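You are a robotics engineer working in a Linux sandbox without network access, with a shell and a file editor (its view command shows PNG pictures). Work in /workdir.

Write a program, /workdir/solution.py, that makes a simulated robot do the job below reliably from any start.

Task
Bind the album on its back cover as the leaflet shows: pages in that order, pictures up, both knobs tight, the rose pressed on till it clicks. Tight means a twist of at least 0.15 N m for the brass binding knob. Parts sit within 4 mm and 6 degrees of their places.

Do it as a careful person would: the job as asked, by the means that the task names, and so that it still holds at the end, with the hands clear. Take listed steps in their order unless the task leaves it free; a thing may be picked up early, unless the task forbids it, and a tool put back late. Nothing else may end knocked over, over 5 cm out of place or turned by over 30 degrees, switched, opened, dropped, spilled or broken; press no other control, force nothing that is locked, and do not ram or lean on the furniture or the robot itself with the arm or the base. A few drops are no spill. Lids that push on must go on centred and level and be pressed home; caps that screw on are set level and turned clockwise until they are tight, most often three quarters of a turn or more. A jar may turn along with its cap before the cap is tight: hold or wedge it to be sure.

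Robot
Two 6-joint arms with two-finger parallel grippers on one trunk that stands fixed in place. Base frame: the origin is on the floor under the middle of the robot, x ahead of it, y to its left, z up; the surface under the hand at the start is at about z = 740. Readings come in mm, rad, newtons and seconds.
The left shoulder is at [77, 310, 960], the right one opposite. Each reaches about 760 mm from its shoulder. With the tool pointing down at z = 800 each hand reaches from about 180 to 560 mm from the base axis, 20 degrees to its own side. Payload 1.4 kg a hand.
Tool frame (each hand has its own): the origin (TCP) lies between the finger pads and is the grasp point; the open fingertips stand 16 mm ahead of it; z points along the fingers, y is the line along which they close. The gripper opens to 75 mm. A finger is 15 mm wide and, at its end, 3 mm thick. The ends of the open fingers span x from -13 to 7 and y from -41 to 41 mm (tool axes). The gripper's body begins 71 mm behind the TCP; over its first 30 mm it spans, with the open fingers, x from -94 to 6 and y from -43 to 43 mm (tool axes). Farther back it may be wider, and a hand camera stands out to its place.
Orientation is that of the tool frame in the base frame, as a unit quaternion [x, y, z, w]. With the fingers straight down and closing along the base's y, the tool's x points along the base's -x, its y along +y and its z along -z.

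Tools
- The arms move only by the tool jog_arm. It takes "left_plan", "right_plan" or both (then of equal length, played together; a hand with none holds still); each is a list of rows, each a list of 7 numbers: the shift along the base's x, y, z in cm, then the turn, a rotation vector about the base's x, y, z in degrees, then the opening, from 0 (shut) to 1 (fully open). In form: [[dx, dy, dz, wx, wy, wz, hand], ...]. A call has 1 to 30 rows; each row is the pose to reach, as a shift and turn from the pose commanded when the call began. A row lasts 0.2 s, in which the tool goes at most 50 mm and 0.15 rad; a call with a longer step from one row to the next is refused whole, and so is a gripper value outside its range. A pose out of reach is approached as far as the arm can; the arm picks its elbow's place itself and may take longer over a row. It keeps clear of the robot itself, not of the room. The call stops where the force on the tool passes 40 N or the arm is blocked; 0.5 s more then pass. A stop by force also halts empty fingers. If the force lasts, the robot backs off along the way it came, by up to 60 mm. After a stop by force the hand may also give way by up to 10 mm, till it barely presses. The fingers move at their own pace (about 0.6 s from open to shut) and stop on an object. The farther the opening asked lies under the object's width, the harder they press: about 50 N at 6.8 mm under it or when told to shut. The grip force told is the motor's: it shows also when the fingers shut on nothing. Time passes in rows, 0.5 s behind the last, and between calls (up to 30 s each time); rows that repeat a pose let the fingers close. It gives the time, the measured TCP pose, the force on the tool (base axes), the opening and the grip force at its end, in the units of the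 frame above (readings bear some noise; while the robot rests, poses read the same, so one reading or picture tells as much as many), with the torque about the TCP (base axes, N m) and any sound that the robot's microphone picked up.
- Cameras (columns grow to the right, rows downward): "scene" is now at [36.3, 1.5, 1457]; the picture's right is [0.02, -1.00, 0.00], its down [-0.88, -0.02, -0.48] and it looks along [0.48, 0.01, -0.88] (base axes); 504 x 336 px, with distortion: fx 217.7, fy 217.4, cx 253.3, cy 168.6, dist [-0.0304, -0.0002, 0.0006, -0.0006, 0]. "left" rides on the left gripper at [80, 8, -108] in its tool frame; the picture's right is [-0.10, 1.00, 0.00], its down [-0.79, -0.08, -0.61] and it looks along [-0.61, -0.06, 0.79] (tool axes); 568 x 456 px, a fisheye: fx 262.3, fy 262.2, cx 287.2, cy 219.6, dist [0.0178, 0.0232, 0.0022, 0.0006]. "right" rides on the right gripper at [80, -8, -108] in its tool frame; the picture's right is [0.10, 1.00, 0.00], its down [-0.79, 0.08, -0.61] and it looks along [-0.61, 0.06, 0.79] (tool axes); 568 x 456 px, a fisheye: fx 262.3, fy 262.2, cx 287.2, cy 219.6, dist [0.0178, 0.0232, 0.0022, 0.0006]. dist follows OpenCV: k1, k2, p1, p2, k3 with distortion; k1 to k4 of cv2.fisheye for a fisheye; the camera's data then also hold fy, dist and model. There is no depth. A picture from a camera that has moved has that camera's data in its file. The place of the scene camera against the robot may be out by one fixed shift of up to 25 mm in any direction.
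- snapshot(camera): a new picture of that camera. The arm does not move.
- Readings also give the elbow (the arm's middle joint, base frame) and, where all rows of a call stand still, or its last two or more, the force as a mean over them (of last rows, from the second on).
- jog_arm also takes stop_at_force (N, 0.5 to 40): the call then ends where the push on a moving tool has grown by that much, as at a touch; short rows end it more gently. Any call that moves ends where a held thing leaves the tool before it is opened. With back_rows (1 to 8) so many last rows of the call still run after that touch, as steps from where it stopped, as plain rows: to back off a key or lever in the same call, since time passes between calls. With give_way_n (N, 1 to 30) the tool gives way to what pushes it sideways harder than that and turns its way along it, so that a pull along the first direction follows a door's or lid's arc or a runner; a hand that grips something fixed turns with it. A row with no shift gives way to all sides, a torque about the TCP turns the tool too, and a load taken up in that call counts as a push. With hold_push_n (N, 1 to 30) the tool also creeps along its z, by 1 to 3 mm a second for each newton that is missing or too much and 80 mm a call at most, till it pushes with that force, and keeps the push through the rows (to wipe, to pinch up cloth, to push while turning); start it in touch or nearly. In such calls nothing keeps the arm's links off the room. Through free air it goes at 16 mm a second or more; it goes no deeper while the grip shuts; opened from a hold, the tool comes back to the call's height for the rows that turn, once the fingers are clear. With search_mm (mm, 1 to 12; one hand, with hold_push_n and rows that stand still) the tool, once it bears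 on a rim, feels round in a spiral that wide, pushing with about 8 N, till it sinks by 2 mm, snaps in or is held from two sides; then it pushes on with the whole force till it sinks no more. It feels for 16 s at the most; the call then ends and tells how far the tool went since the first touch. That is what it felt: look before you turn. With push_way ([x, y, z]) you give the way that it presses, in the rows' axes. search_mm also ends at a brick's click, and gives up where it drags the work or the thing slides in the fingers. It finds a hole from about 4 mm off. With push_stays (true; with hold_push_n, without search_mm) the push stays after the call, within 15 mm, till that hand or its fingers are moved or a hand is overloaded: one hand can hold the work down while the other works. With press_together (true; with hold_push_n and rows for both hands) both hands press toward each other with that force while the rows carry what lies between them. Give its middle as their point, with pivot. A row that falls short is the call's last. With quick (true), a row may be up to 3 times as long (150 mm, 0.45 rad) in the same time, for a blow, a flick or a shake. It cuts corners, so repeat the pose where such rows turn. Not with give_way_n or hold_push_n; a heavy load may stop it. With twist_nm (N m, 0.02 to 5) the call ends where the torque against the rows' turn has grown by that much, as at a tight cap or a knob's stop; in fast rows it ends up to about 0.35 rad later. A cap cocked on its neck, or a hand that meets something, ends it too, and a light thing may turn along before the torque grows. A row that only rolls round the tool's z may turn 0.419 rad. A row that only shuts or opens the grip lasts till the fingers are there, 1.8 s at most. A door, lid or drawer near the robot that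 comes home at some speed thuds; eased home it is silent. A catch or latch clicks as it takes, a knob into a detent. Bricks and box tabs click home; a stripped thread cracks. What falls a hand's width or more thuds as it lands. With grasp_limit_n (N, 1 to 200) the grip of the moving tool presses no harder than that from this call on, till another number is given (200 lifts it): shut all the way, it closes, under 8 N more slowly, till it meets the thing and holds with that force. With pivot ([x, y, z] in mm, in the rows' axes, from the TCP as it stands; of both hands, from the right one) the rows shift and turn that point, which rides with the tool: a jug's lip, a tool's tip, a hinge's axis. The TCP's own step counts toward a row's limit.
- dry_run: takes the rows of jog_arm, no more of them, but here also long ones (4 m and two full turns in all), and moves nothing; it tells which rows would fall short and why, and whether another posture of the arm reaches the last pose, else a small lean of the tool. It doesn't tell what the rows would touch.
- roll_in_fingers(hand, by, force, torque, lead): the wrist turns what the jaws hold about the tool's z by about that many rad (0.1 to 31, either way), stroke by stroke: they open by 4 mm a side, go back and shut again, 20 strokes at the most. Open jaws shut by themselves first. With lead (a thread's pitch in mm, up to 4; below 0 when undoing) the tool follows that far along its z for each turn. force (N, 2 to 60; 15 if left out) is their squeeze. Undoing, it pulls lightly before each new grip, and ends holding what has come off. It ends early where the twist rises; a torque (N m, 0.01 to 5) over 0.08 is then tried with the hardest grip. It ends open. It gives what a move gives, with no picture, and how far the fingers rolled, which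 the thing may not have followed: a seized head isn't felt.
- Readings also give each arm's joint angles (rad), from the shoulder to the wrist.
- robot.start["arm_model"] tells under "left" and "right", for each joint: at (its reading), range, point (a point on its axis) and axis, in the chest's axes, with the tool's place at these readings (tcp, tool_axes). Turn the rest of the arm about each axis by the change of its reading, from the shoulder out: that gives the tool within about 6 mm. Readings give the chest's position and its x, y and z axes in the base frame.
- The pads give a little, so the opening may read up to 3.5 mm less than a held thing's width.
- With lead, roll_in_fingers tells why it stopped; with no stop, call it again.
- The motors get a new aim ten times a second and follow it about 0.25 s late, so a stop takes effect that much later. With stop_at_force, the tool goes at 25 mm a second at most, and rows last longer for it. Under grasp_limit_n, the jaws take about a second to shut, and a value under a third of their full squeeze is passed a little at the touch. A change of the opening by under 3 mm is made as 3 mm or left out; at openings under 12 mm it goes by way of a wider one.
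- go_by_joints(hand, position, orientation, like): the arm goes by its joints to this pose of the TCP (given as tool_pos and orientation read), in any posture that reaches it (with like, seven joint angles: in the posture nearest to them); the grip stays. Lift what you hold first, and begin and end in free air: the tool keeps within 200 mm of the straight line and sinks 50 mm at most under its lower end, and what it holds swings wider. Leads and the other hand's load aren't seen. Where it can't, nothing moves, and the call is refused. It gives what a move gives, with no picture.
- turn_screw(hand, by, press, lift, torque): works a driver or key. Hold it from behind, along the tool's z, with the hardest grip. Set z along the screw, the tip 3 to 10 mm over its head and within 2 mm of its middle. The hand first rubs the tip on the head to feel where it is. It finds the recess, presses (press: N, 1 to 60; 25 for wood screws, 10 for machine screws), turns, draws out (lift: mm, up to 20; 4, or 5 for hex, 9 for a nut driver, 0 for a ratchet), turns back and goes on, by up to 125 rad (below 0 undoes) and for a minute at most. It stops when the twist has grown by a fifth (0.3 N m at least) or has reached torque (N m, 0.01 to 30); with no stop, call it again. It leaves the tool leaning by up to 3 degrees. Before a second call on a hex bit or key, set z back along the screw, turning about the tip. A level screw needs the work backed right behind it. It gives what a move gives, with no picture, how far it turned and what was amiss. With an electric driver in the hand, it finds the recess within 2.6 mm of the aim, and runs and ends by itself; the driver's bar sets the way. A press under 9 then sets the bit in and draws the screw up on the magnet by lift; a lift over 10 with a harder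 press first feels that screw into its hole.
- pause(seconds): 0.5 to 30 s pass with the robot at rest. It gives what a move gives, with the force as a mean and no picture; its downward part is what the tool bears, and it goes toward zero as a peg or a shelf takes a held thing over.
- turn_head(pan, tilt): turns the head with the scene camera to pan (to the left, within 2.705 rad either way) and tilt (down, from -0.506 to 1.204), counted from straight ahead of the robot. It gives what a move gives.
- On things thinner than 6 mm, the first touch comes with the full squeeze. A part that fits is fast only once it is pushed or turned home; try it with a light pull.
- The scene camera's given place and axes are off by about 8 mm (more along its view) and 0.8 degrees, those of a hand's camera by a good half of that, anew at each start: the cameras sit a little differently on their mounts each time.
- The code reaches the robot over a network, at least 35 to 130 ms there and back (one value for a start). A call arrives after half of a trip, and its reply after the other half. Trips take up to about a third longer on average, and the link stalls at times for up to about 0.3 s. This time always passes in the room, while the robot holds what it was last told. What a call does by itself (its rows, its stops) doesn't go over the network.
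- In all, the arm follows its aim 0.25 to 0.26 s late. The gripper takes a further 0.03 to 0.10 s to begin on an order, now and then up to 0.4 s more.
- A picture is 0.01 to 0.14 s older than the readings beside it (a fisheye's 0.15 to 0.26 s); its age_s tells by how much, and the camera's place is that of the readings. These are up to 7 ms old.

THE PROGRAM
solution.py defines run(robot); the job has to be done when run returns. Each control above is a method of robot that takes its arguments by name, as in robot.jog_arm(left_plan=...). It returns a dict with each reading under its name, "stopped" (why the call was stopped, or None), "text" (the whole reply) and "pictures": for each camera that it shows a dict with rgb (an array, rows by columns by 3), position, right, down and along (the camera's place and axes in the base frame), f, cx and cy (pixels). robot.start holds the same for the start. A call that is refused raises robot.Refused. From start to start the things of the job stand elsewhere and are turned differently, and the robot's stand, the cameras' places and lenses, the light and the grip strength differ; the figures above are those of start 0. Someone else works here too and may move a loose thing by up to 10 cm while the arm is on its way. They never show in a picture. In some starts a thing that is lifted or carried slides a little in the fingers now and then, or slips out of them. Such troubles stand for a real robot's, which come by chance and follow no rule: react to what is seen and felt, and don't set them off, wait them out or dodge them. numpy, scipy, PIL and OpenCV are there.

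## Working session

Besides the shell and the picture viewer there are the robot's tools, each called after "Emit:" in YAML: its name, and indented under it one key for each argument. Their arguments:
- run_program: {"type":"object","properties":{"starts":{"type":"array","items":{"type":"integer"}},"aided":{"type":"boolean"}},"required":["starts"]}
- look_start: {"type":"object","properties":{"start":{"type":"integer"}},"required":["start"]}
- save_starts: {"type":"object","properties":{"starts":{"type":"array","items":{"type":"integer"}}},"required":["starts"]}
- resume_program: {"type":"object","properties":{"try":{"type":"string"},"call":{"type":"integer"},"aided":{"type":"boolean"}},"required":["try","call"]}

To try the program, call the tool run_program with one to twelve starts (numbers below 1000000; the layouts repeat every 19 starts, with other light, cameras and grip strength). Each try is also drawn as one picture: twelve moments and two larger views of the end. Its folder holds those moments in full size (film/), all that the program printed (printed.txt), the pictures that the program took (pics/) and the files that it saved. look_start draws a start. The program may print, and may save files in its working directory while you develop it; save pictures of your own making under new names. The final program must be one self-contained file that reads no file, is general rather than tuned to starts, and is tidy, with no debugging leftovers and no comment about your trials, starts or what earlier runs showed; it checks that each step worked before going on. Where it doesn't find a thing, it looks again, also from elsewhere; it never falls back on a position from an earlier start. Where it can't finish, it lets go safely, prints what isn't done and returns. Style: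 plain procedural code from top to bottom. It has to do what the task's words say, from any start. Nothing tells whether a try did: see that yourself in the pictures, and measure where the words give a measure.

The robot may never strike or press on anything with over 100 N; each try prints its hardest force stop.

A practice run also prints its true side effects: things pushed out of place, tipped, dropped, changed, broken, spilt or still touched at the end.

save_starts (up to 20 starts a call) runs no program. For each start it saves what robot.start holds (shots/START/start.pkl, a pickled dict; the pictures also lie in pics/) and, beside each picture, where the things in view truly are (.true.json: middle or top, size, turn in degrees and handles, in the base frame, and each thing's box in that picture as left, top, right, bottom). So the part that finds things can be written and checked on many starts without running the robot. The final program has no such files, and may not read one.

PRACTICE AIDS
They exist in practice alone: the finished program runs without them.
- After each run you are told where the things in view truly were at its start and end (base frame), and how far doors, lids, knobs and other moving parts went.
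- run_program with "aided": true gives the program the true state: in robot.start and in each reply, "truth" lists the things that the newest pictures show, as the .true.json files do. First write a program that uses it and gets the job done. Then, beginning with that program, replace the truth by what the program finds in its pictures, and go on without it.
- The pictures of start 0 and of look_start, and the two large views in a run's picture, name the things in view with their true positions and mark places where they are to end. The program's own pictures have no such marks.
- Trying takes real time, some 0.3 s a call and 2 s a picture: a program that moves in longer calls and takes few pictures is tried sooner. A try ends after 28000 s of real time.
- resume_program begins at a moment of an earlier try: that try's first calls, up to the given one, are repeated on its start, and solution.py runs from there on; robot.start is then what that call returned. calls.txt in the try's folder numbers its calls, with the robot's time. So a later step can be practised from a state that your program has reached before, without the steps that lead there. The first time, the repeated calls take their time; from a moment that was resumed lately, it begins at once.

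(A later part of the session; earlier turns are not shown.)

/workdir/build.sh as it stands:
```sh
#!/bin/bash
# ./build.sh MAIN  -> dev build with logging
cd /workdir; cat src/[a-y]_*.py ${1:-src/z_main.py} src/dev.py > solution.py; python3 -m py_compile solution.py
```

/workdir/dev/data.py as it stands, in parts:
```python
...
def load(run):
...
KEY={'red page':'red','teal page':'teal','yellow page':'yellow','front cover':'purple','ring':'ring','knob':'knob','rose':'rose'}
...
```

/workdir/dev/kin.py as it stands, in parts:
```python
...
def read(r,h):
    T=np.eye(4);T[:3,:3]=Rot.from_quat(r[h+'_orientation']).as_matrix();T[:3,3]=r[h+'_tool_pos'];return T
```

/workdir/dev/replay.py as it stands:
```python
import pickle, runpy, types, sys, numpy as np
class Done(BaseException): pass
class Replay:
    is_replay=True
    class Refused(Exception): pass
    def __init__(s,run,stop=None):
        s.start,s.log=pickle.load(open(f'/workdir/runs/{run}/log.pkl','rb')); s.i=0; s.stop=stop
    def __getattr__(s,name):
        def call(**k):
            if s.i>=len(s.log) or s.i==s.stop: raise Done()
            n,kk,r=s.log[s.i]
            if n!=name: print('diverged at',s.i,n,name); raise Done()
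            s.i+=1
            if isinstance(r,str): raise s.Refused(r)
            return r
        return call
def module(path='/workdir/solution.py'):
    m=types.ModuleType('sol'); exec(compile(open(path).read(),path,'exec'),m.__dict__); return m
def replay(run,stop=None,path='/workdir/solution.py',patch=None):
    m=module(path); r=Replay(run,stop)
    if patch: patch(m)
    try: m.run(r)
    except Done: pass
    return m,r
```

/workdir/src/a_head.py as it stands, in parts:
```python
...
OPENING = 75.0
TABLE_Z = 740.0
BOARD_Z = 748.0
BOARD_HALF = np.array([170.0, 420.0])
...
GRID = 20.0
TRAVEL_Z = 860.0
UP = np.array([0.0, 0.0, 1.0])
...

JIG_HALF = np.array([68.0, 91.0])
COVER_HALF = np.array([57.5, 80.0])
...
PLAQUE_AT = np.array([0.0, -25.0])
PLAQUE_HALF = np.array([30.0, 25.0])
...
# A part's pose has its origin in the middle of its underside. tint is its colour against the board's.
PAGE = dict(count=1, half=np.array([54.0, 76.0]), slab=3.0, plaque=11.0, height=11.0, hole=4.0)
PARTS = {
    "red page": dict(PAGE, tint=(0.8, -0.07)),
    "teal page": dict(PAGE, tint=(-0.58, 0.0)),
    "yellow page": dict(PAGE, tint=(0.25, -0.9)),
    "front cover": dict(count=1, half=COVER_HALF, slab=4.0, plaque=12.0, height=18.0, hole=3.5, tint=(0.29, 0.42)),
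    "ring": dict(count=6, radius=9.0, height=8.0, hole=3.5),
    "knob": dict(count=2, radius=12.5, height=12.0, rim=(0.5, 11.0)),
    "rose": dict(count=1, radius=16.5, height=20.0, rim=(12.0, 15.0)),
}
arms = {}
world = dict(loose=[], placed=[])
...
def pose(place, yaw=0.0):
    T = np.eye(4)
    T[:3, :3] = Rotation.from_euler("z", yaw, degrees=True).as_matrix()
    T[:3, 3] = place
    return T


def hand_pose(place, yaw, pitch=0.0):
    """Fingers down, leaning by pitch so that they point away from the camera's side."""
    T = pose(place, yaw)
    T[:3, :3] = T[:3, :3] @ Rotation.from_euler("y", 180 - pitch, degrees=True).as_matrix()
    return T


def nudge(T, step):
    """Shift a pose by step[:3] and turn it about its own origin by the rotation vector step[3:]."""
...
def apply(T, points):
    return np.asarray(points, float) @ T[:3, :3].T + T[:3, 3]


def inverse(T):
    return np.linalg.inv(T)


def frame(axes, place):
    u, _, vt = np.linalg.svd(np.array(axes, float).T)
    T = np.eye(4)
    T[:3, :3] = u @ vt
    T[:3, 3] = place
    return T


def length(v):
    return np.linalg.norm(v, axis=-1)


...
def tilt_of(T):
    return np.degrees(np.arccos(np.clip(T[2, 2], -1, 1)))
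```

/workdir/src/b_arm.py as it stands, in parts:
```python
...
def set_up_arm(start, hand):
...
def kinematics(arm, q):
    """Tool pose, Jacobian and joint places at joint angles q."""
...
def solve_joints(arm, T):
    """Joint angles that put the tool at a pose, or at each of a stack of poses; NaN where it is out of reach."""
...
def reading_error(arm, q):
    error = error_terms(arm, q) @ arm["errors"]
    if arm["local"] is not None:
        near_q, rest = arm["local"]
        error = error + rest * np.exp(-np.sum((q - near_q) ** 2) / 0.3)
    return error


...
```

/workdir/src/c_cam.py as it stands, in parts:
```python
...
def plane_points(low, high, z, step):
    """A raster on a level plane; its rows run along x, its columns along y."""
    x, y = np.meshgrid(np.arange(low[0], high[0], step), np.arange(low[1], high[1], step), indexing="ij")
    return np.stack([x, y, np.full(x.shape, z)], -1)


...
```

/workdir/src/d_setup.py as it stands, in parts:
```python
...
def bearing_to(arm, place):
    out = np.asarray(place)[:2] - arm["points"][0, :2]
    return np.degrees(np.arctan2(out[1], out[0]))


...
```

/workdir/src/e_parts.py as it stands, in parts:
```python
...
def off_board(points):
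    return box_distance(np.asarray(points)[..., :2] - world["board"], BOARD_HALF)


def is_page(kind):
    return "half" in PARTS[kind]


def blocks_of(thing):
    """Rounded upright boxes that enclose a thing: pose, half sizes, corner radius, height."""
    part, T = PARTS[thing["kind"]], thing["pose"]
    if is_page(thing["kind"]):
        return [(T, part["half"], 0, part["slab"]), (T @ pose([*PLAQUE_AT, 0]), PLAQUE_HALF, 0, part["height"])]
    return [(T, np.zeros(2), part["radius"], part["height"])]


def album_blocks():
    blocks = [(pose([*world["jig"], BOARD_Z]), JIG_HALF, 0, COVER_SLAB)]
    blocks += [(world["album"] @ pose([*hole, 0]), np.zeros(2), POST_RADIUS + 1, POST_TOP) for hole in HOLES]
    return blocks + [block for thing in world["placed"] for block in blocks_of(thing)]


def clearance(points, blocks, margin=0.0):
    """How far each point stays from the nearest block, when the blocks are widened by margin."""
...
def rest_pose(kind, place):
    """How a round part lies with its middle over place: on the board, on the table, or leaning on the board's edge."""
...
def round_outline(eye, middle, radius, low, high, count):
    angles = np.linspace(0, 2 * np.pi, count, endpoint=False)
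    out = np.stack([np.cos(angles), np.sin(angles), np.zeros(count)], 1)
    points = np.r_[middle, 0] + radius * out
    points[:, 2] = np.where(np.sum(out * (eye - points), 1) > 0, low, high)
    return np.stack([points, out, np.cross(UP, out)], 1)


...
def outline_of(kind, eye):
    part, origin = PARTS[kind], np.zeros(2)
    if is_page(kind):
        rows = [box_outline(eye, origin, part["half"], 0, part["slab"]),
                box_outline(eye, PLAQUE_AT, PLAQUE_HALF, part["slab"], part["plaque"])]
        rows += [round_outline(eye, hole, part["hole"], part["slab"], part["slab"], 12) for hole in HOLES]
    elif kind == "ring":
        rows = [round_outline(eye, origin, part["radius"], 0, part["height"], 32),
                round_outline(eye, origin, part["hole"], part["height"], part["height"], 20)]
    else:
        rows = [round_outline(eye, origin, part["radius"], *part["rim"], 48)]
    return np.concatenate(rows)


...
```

View /workdir/pics/a.png

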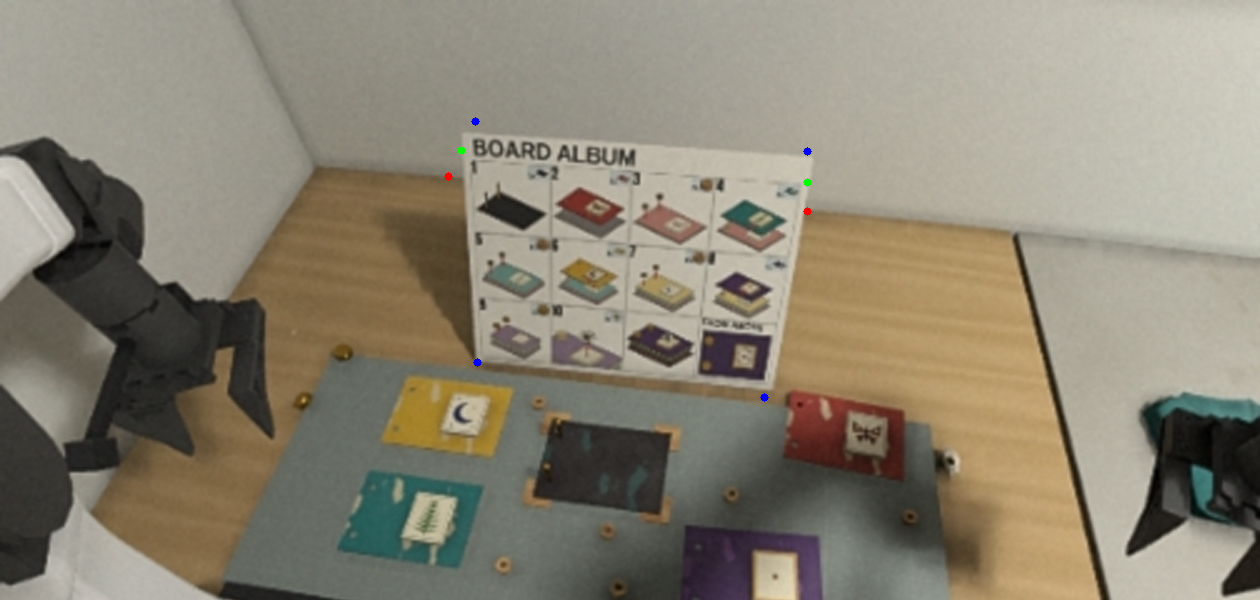

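```bash
cd /workdir && cat > src/f_plan.py <<'E'
# ---------------------------------------------------------------- choosing a grip

def make_grips(kind):
    """Tool poses in the part's frame, by turn about its axis and by style (pitch and height)."""
    part = PARTS[kind]
    spot = np.r_[PLAQUE_AT if is_page(kind) else [0, 0], part["grip_z"]]
    styles = []
    for pitch, lift in GRIP_STYLES:
        touch = np.clip(0.4 + pitch / 10, -2.6, 4.0)
        rise = ((6.9 if pitch > 0 else -6.1) - touch) * np.sin(np.radians(pitch))
        styles.append(hand_pose(UP * (rise + lift), 0, pitch) @ pose([-touch, 0, -16]))
    return np.array([pose(spot, turn) @ styles for turn in range(0, 360, 90 if is_page(kind) else 15)])


def grip_width(kind, grip):
    if is_page(kind):
        return 2 * np.abs(grip[..., :2, 1]) @ PLAQUE_HALF
    return np.full(grip.shape[:-2], 2 * PARTS[kind]["radius"])


def open_width(kind, grip):
    return np.minimum(grip_width(kind, grip) + PARTS[kind]["room"], OPENING)


def beyond_leaflet(points):
    """How far points lie behind the nearest place where the leaflet can stand: leaning back from the board's rear edge."""
    return points[..., 0] - world["board"][0] - BOARD_HALF[0] - LEAFLET_SLOPE * (points[..., 2] - TABLE_Z)


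def pose_costs(arm, tools, openings, blocks):
    """How awkward each tool pose is, for the joints and for the things around; infinite where it is impossible."""
    typical = np.r_[arm["signs"][0] * np.radians(bearing_to(arm, tools[0, :3, 3])), 0.75, 1.0, 1.0, np.pi / 2, 0]
    T = kinematics(arm, typical)[0]
    commands = nudge(T, -reading_error(arm, typical)) @ inverse(T) @ tools
    raised = commands.copy()
    raised[:, 2, 3] += np.maximum(TRAVEL_Z - tools[:, 2, 3], 0)
    q = np.array([solve_joints(arm, commands), solve_joints(arm, raised)])
    to_limit = np.minimum(q - arm["limits"][:, 0], arm["limits"][:, 1] - q).min((0, 2))
    elbow = q[..., 2].min(0)
    costs = np.full(len(tools), np.inf)
    able = (to_limit > 0.08) & (elbow > 0.55)
    tools, to_limit, elbow = tools[able], to_limit[able], elbow[able]
    fingers = FINGER_POINTS + np.sign(FINGER_POINTS) * [0, 0.5, 0] * openings[able, None, None]
    fingers, bulk = (points @ tools[:, :3, :3].transpose(0, 2, 1) + tools[:, None, :3, 3] for points in (fingers, BULK_POINTS))
    hand = np.concatenate([fingers, bulk], 1)
    room = clearance(fingers, blocks).min(1, initial=99)
    over_ground = (hand[..., 2] - np.where(off_board(hand) < 2, BOARD_Z, TABLE_Z)).min(1, initial=99)
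    fine = (room > 1) & (over_ground > 0.8) & (clearance(bulk, blocks, 15).min(1, initial=99) > 6)
    fine &= (bulk[..., 2].min(1, initial=999) > BOARD_Z + 15) & (hand[..., 0].min(1, initial=999) > NEAREST_X)
    pitch = np.degrees(np.arcsin(-tools[:, 2, 0]))
    cost = ((pitch - 5) / 22) ** 2 + (pitch < 0) + 25 * tools[:, 2, 1] ** 2
    cost += 8 * np.maximum(1 - elbow, 0) ** 2 + 10 * np.maximum(0.4 - to_limit, 0) ** 2 + np.maximum(9 - room, 0) ** 2 / 12
    cost += np.maximum(beyond_leaflet(hand).max(1, initial=-99) + 10, 0) / 8
    cost += np.maximum(hand[..., 1].max(1, initial=0) - world["board"][1] - BOARD_HALF[1] - 70, 0) / 8
    costs[able] = np.where(fine, cost, np.inf)
    return costs


def grip_costs(kind, T, blocks):
    """The cost of each grip on a part at T, by hand, turn and style."""
    grips = PARTS[kind]["grips"]
    near = [b for b in blocks if length(b[0][:2, 3] - T[:2, 3]) < length(b[1]) + b[2] + 200]
    tools, openings = (T @ grips).reshape(-1, 4, 4), open_width(kind, grips).ravel()
    costs = np.array([pose_costs(arm, tools, openings, near) for arm in arms.values()]).reshape(2, *grips.shape[:2])
    return costs + 0.03 * grip_width(kind, grips) * is_page(kind) + 0.7 * GRIP_STYLES[:, 1]


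def best_pair(kind, takes, gives, goal):
    """The grip that best serves both to take a part and to set it at goal. A round part may arrive turned."""
    total = takes + (gives if is_page(kind) else gives.min(1, keepdims=True))
    hand, turn, style = key = np.unravel_index(total.argmin(), total.shape)
    if not is_page(kind):
        goal = goal @ pose([0, 0, 0], 15.0 * (gives[hand, :, style].argmin() - turn))
    return dict(cost=total[key], key=key, arm=list(arms.values())[hand], grip=PARTS[kind]["grips"][turn, style], goal=goal)


def free_spots(thing, blocks):
    """Poses on the bare board where a part can be set down, the handiest first."""
    kind = thing["kind"]
    places = plane_points(world["board"] - BOARD_HALF + 30, world["board"] + BOARD_HALF, BOARD_Z, 30).reshape(-1, 3)
    handy = (world["jig"] - [80, 0] + thing["pose"][:2, 3]) / 2
    places = places[np.argsort(length(places[:, :2] - handy))]
    if is_page(kind):
        half = PARTS[kind]["half"]
        cover, margin, yaws = plane_points(-half, half + 1, 0, half[1] / 4.5).reshape(-1, 3), 18, range(0, 360, 30)
    else:
        cover, margin, yaws = np.zeros((1, 3)), PARTS[kind]["radius"] + 25, [0]
    spots = []
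    for yaw in yaws:
        points = places[:, None] + apply(pose([0, 0, 0], yaw), cover)
        free = (clearance(points * [1, 1, 0], blocks).min(1) > margin) & (off_board(points).max(1) < 8 - margin)
        spots += [(rank, pose(places[rank], yaw)) for rank in np.flatnonzero(free)[:12 if is_page(kind) else 80:2]]
    return [T for _, T in sorted(spots, key=lambda spot: spot[0])]


def plan_move(thing, target, liked=None):
    """How to take a part and where to bring it: to its target, or first to a spot where it can be gripped anew."""
    kind = thing["kind"]
    blocks = album_blocks() + [b for other in world["loose"] if other is not thing for b in blocks_of(other)]
    takes = grip_costs(kind, thing["pose"], blocks)
    if liked is not None:
        takes[liked] -= 1.5
    for key in thing.get("failed", ()):
        takes[key[0], key[1]] += 5
    gives = grip_costs(kind, nudge(target, 5 * UP), album_blocks())
    best = dict(best_pair(kind, takes, gives, target), relay=False)
    if not is_page(kind) and tilt_of(thing["pose"]) > 5:
        best["cost"] = np.inf
    if best["cost"] > RELAY_COST + 4:
        for spot in free_spots(thing, blocks):
            there = grip_costs(kind, spot, blocks)
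            plan = dict(best_pair(kind, takes, there, spot), relay=True)
            onward = best_pair(kind, there, gives, target)["cost"]
            plan["cost"] += RELAY_COST + min(onward, 40 + length(spot[:2, 3] - target[:2, 3]) / 10)
            best = min(best, plan, key=lambda option: option["cost"])
    return best if np.isfinite(best["cost"]) else None
E
python3 - <<'E'
s=open('/workdir/src/a_head.py').read()
s=s.replace('TRAVEL_Z = 860.0','TRAVEL_Z = 836.0\nNEAREST_X = 150.0\nLEAFLET_SLOPE = 0.45')
s=s.replace('''JIG_HALF =''','''# Points on the shut fingers, and on the gripper's body and camera, in the tool frame.
FINGER_POINTS = np.array([[x, side * y, z] for z, thick, xs in ((16, 3, (-6, 0, 7)), (8, 4, (-11, 7)), (0, 5, (-17, -4, 8)),
                                                               (-15, 7, (-27, -9, 9)), (-35, 14, (-41, -15, 10)))
                          for x in xs for y in (0.1, thick) for side in (-1, 1)])
BULK_POINTS = np.array([[x, y, -71.0] for x in (-94, -60, -27, 6) for y in (-45, 0, 45)]
                       + [[x, y, z] for x, z in ((58, -100), (80, -98), (100, -112)) for y in (-25, 0, 25)])
GRIP_STYLES = np.array([[pitch, lift] for pitch in (-30, -20, -10, 0, 5, 10, 15, 20, 25, 30, 35, 40) for lift in (0, 2.5)])
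RELAY_COST = 6.0

JIG_HALF =''')
s=s.replace('height=11.0, hole=4.0)','height=11.0, hole=4.0, grip_z=4.5, room=22)')
s=s.replace('''dict(count=1, half=COVER_HALF, slab=4.0, plaque=12.0, height=18.0, hole=3.5, tint=(0.29, 0.42))''','''dict(PAGE, half=COVER_HALF, slab=4.0, plaque=12.0, height=18.0, hole=3.5, grip_z=5.5, tint=(0.29, 0.42))''')
s=s.replace('height=8.0, hole=3.5)','height=8.0, hole=3.5, grip_z=1.5, room=14)')
s=s.replace('radius=12.5, height=12.0, rim=(0.5, 11.0))','radius=12.0, height=12.0, rim=(11.5, 0.0, 10.6), grip_z=2.5, room=16)')
s=s.replace('radius=16.5, height=20.0, rim=(12.0, 15.0))','radius=17.5, height=20.0, rim=(17.3, 11.0, 15.0), grip_z=5.0, room=20)')
open('/workdir/src/a_head.py','w').write(s)
s=open('/workdir/src/e_parts.py').read()
s=s.replace('''round_outline(eye, origin, part["radius"], *part["rim"], 48)''','''round_outline(eye, origin, *part["rim"], 48)''')
open('/workdir/src/e_parts.py','w').write(s)
E
./build.sh dev/main_settle.py; cd dev; cat > t22.py <<'E'
from data import *
import time
m=module()
def layout(s):
    th={}
    for c in ['scene','left','right']:
        for t in json.load(open(f'/workdir/shots/{s}/pics/000_{c}.true.json'))['things']: th[(t['name'],tuple(t['centre']))]=t
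    th=list(th.values()); back=[t for t in th if t['name']=='back cover'][0]
    jig=np.array(back['centre'][:2]); loose=[]
    m.world.update(jig=jig,board=jig+m.BOARD_FROM_JIG,album=m.pose([*jig,748]),placed=[],loose=loose)
    for k,w in KEY.items():
        for t in th:
            if w in t['name'] and any(x in t['name'] for x in('album page','front cover','spacer','knob','rose')):
                c=np.array(t['centre'])
                T=m.pose([*c[:2],748],t['yaw']+90) if m.is_page(k) else m.rest_pose(k,c[:2])
                if k=='rose':
                    T=m.pose(c-[0,0,10])
                    if t['tilt']: T=m.nudge(m.pose(c),[0,0,0,np.radians(45),0,0])@m.pose([0,0,-10])
                loose.append(dict(kind=k,pose=T))
    st=pickle.load(open(f'/workdir/shots/{s}/start.pkl','rb'))
    for h in m.SIDE: m.set_up_arm(st,h)
for k in m.PARTS: m.PARTS[k]['grips']=m.make_grips(k)
def steps():
    z=4
    for k in ('red page','teal page','yellow page'):
        yield k,[0,0,z]
        for h in m.HOLES: yield 'ring',[*h,z+3]
        z+=11
    yield 'front cover',[0,0,z]
    for h in m.HOLES: yield 'knob',[*h,z+4]
    yield 'rose',[0,-25,z+12]
if __name__=='__main__':
  for s in range(19):
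    layout(s); out=[]; t0=time.time()
    for k,p in steps():
        target=m.world['album']@m.pose(p); o=k[:2]
        for n in range(3):
            plans=[(m.plan_move(t,target),t) for t in m.world['loose'] if t['kind']==k]
            plans=[x for x in plans if x[0]]
            if not plans: o+=':NONE'; break
            pl,t=min(plans,key=lambda x:x[0]['cost'])
            o+=':%s%d/%.0f'%(pl['arm']['hand'][0].upper(),m.GRIP_STYLES[pl['key'][2]][0],pl['cost'])
            t['pose']=pl['goal']
            if not pl['relay']: break
        else: o+='LOOP'
        if plans: m.world['loose']=[x for x in m.world['loose'] if x is not t]; m.world['placed'].append(t)
        out.append(o)
    print(s,' '.join(out),'%.0fs'%(time.time()-t0))
E
python3 t22.py
```

```text
0 re:R10/3 ri:L5/1 ri:L5/1 te:L15/3 ri:L5/1 ri:L5/1 ye:L25/13 ri:L5/1 ri:L15/1 fr:R10/3 kn:L5/0 kn:L5/0 ro:R20/3 2s
1 re:R10/3 ri:L5/1 ri:L5/1 te:L15/3 ri:L10/1 ri:L0/1 ye:L15/3 ri:L5/1 ri:R20/2 fr:R5/4 kn:L5/0 kn:L15/1 ro:R5/2 2s
2 re:R15/4 ri:L20/1 ri:L5/1 te:L25/5 ri:L20/1 ri:L5/1 ye:L25/5 ri:L25/2 ri:R20/2 fr:R15/4 kn:L20/1 kn:L30/3 ro:R15/3 1s
3 re:R15/4 ri:L20/1 ri:L5/1 te:L25/5 ri:L20/1 ri:R20/2 ye:L25/5 ri:L20/3 ri:R30/4 fr:R15/4 kn:L20/1 kn:L20/1 ro:R15/3 1s
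4 re:R15/4 ri:L20/1 ri:L5/1 te:L25/5 ri:L20/1 ri:L5/1 ye:L30/21:L25/5 ri:R30/4 ri:R20/3 fr:R15/4 kn:L20/1 kn:L15/1 ro:R15/3 2s
5 re:R15/3 ri:L5/1 ri:L5/1 te:L5/3 ri:L5/1 ri:L5/1 ye:L5/3 ri:L5/1 ri:R25/2 fr:L5/3 kn:L20/3 kn:L40/11:L5/0 ro:R30/11:L5/2 5s
6 re:R25/5 ri:L15/1 ri:L5/1 te:L15/4 ri:L15/1 ri:L25/2 ye:L15/4 ri:L25/3 ri:R30/3 fr:R25/5 kn:L15/1 kn:L25/3 ro:R20/3 1s
7 re:R20/9 ri:L5/1 ri:L5/1 te:L5/3 ri:L5/1 ri:L5/1 ye:L5/3 ri:L5/1 ri:L10/2 fr:L5/3 kn:L5/0 kn:L40/17:L5/0 ro:R20/3 4s
8 re:R25/5 ri:L5/1 ri:L5/1 te:L5/3 ri:L5/1 ri:L5/1 ye:L5/3 ri:L5/1 ri:L5/1 fr:L5/3 kn:L5/0 kn:L15/1 ro:R20/3 2s
9 re:R20/6 ri:L5/1 ri:L5/1 te:L10/3 ri:L5/1 ri:L5/1 ye:L5/4 ri:L20/2 ri:R20/2 fr:R15/4 kn:L5/0 kn:L5/0 ro:R15/3 2s
10 re:R25/5 ri:L5/1 ri:L5/1 te:L5/3 ri:L5/1 ri:L5/1 ye:L5/3 ri:L10/1 ri:L20/2 fr:L20/4 kn:L5/0 kn:L20/5 ro:R20/3 2s
11 re:R20/74:R15/74:R15/74LOOP ri:L5/0 ri:L5/0 te:L5/3 ri:L5/1 ri:L5/1 ye:L10/3 ri:L5/1 ri:L15/1 fr:L15/4 kn:L5/0 kn:L10/0 ro:L35/6 3s
12 re:L25/5 ri:L5/1 ri:L5/1 te:L5/3 ri:L5/1 ri:L5/1 ye:L5/3 ri:L10/1 ri:L5/1 fr:L0/4 kn:L5/0 kn:NONE ro:R35/6 4s
13 re:R20/11 ri:L5/1 ri:L5/1 te:L5/4 ri:L5/1 ri:L5/1 ye:L5/3 ri:L5/1 ri:L15/1 fr:R5/12:L5/3 kn:L5/0 kn:L30/12 ro:R20/3 6s
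14 re:R5/3 ri:L5/1 ri:L5/1 te:L5/3 ri:L5/1 ri:L10/1 ye:L5/3 ri:L5/1 ri:L20/1 fr:R5/3 kn:L5/0 kn:L5/0 ro:R5/2 2s
15 re:R30/7 ri:L25/2 ri:L5/1 te:L25/5 ri:L25/2 ri:L10/1 ye:L35/10 ri:L25/2 ri:L35/5 fr:R30/7 kn:L25/2 kn:L5/0 ro:R30/5 1s
16 re:R25/5 ri:L5/1 ri:L5/1 te:L5/4 ri:L5/1 ri:L5/1 ye:L5/3 ri:L5/1 ri:L5/1 fr:R25/5 kn:L5/0 kn:L5/0 ro:R20/3 2s
17 re:R20/18:R5/4 ri:L5/1 ri:L5/1 te:L5/3 ri:L5/1 ri:L5/1 ye:L5/3 ri:L20/2 ri:R15/1 fr:R5/3 kn:L5/0 kn:L5/0 ro:R5/2 2s
18 re:R10/3 ri:L5/1 ri:L5/1 te:L15/3 ri:L5/1 ri:L5/1 ye:L15/3 ri:L10/1 ri:R15/1 fr:R5/4 kn:L5/0 kn:L5/0 ro:R35/12:R5/2 3s
```

```bash
cd /workdir && python3 - <<'E'
s=open('src/f_plan.py').read()
a=s.index('def free_spots'); 
s=s[:a]+'''def free_spots(thing, blocks):
    """Poses on the bare board where a part can be set down."""
    kind = thing["kind"]
    places = plane_points(world["board"] - BOARD_HALF + 30, world["board"] + BOARD_HALF, BOARD_Z, 12).reshape(-1, 3)
    handy = (world["jig"] - [80, 0] + thing["pose"][:2, 3]) / 2
    places = places[np.argsort(length(places[:, :2] - handy))]
    if is_page(kind):
        half = PARTS[kind]["half"]
        cover, margin, yaws = plane_points(-half, half + 1, 0, half / [4, 6]).reshape(-1, 3), 8, range(0, 360, 15)
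    else:
        cover, margin, yaws = np.zeros((1, 3)), PARTS[kind]["radius"] + 25, [0]
    places = places[clearance(places * [1, 1, 0], blocks) > margin + np.abs(cover).max(0)[0]]
    spots = []
    for yaw in yaws:
        points = places[:, None] + apply(pose([0, 0, 0], yaw), cover)
        free = places[(clearance(points * [1, 1, 0], blocks).min(1) > margin) & (off_board(points).max(1) < 5 - margin)]
        for _ in range(6 if is_page(kind) else 40):
            if len(free):
                spots.append(pose(free[0], yaw))
                free = free[length(free - free[0]) > 35]
    return spots


def grip_frame(thing):
    """The frame that grips are laid out in. A leaning round part is gripped as if it stood straighter."""
    T, part = thing["pose"], PARTS[thing["kind"]]
    if is_page(thing["kind"]) or tilt_of(T) < 5:
        return T
    back = np.cross(T[:3, 2], UP)
    back *= np.radians(min(tilt_of(T), part["rights_from"])) / length(back)
    return nudge(T @ pose(UP * part["height"] / 2), np.r_[0, 0, 0, back]) @ pose(-UP * part["height"] / 2)


def plan_move(thing, target, liked=None):
    """How to take a part and where to bring it: to its target, or first to a spot where it can be gripped anew."""
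    kind, T = thing["kind"], grip_frame(thing)
    blocks = album_blocks() + [b for other in world["loose"] if other is not thing for b in blocks_of(other)]
    takes = grip_costs(kind, T, blocks)
    takes[:, np.abs((T @ PARTS[kind]["grips"])[:, 0, :3, 1] @ thing["pose"][:3, 2]) > 0.1] = np.inf
    if liked is not None:
        takes[liked] -= 1.5
    for hand, turn, _ in thing.get("failed", ()):
        takes[hand, turn] += 5
    gives = grip_costs(kind, nudge(target, 5 * UP), album_blocks())
    best = dict(best_pair(kind, takes, gives, target), relay=False)
    if T is not thing["pose"]:
        best["cost"] = np.inf
    if best["cost"] > takes.min() + RELAY_COST + 3:
        for spot in free_spots(thing, blocks):
            there = grip_costs(kind, spot, blocks)
            plan = dict(best_pair(kind, takes, there, spot), relay=True)
            onward = best_pair(kind, there, gives, target)["cost"]
            plan["cost"] += RELAY_COST + min(onward, 40 + length(spot[:2, 3] - target[:2, 3]) / 10)
            best = min(best, plan, key=lambda option: option["cost"])
    return best if np.isfinite(best["cost"]) else None
'''
open('src/f_plan.py','w').write(s)
s=open('src/c_cam.py').read()
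s=s.replace('''    x, y = np.meshgrid(np.arange(low[0], high[0], step), np.arange(low[1], high[1], step), indexing="ij")''','''    x, y = np.meshgrid(*map(np.arange, low[:2], high[:2], np.ones(2) * step), indexing="ij")''')
open('src/c_cam.py','w').write(s)
s=open('src/a_head.py').read()
s=s.replace('grip_z=1.5, room=14)','grip_z=1.5, room=14, rights_from=45)').replace('grip_z=2.5, room=16)','grip_z=2.5, room=16, rights_from=45)').replace('grip_z=5.0, room=20)','grip_z=5.0, room=20, rights_from=10)')
open('src/a_head.py','w').write(s)
E
./build.sh dev/main_settle.py; cd dev; python3 t22.py | sed 's/ ri:[LR][0-9]*\/[0-5]//g'
```

```text
0 re:R10/3 te:L15/3 ye:L25/13 fr:R10/3 kn:L5/0 kn:L5/0 ro:R20/3 2s
1 re:R10/3 te:L15/3 ye:L15/3 fr:R5/4 kn:L5/0 kn:L15/1 ro:R5/2 2s
2 re:R15/4 te:L25/5 ye:L25/5 fr:R15/4 kn:L20/1 kn:L30/3 ro:R15/3 1s
3 re:R15/4 te:L25/5 ye:L25/5 fr:R15/4 kn:L20/1 kn:L20/1 ro:R15/3 1s
4 re:R15/4 te:L25/5 ye:L30/21:L25/5 fr:R15/4 kn:L20/1 kn:L15/1 ro:R15/3 6s
5 re:R15/3 te:L5/3 ye:L5/3 fr:L5/3 kn:L20/3 kn:L20/7:L5/0 ro:R25/10:L5/2 6s
6 re:R25/5 te:L15/4 ye:L15/4 fr:R25/5 kn:L15/1 kn:L25/3 ro:R20/3 1s
7 re:R20/9 te:L5/3 ye:L5/3 fr:L5/3 kn:L5/0 kn:L25/13:L5/0 ro:R20/3 4s
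8 re:R25/5 te:L5/3 ye:L5/3 fr:L5/3 kn:L5/0 kn:L15/1 ro:R20/3 2s
9 re:R20/6 te:L10/3 ye:L5/4 fr:R15/4 kn:L5/0 kn:L5/0 ro:R15/3 2s
10 re:R25/5 te:L5/3 ye:L5/3 fr:L20/4 kn:L5/0 kn:L20/5 ro:R20/3 2s
11 re:R20/18:L35/8 te:L5/3 ye:L10/3 fr:L15/4 kn:L5/0 kn:L10/0 ro:L35/6 2s
12 re:L25/5 te:L5/3 ye:L5/3 fr:L0/4 kn:L5/0 kn:L25/10:L5/0 ro:R35/6 4s
13 re:R20/11 te:L5/4 ye:L5/3 fr:R5/12:L5/3 kn:L5/0 kn:L30/12 ro:R20/3 7s
14 re:R5/3 te:L5/3 ye:L5/3 fr:R5/3 kn:L5/0 kn:L5/0 ro:R5/2 2s
15 re:R30/7 te:L25/5 ye:L35/10 fr:R30/7 kn:L25/2 kn:L5/0 ro:R30/5 1s
16 re:R25/5 te:L5/4 ye:L5/3 fr:R25/5 kn:L5/0 kn:L5/0 ro:R20/3 2s
17 re:R20/17:R5/3 te:L5/3 ye:L5/3 fr:R5/3 kn:L5/0 kn:L5/0 ro:R5/2 3s
18 re:R10/3 te:L15/3 ye:L15/3 fr:R5/4 kn:L5/0 kn:L5/0 ro:R35/11:R5/2 2s
```

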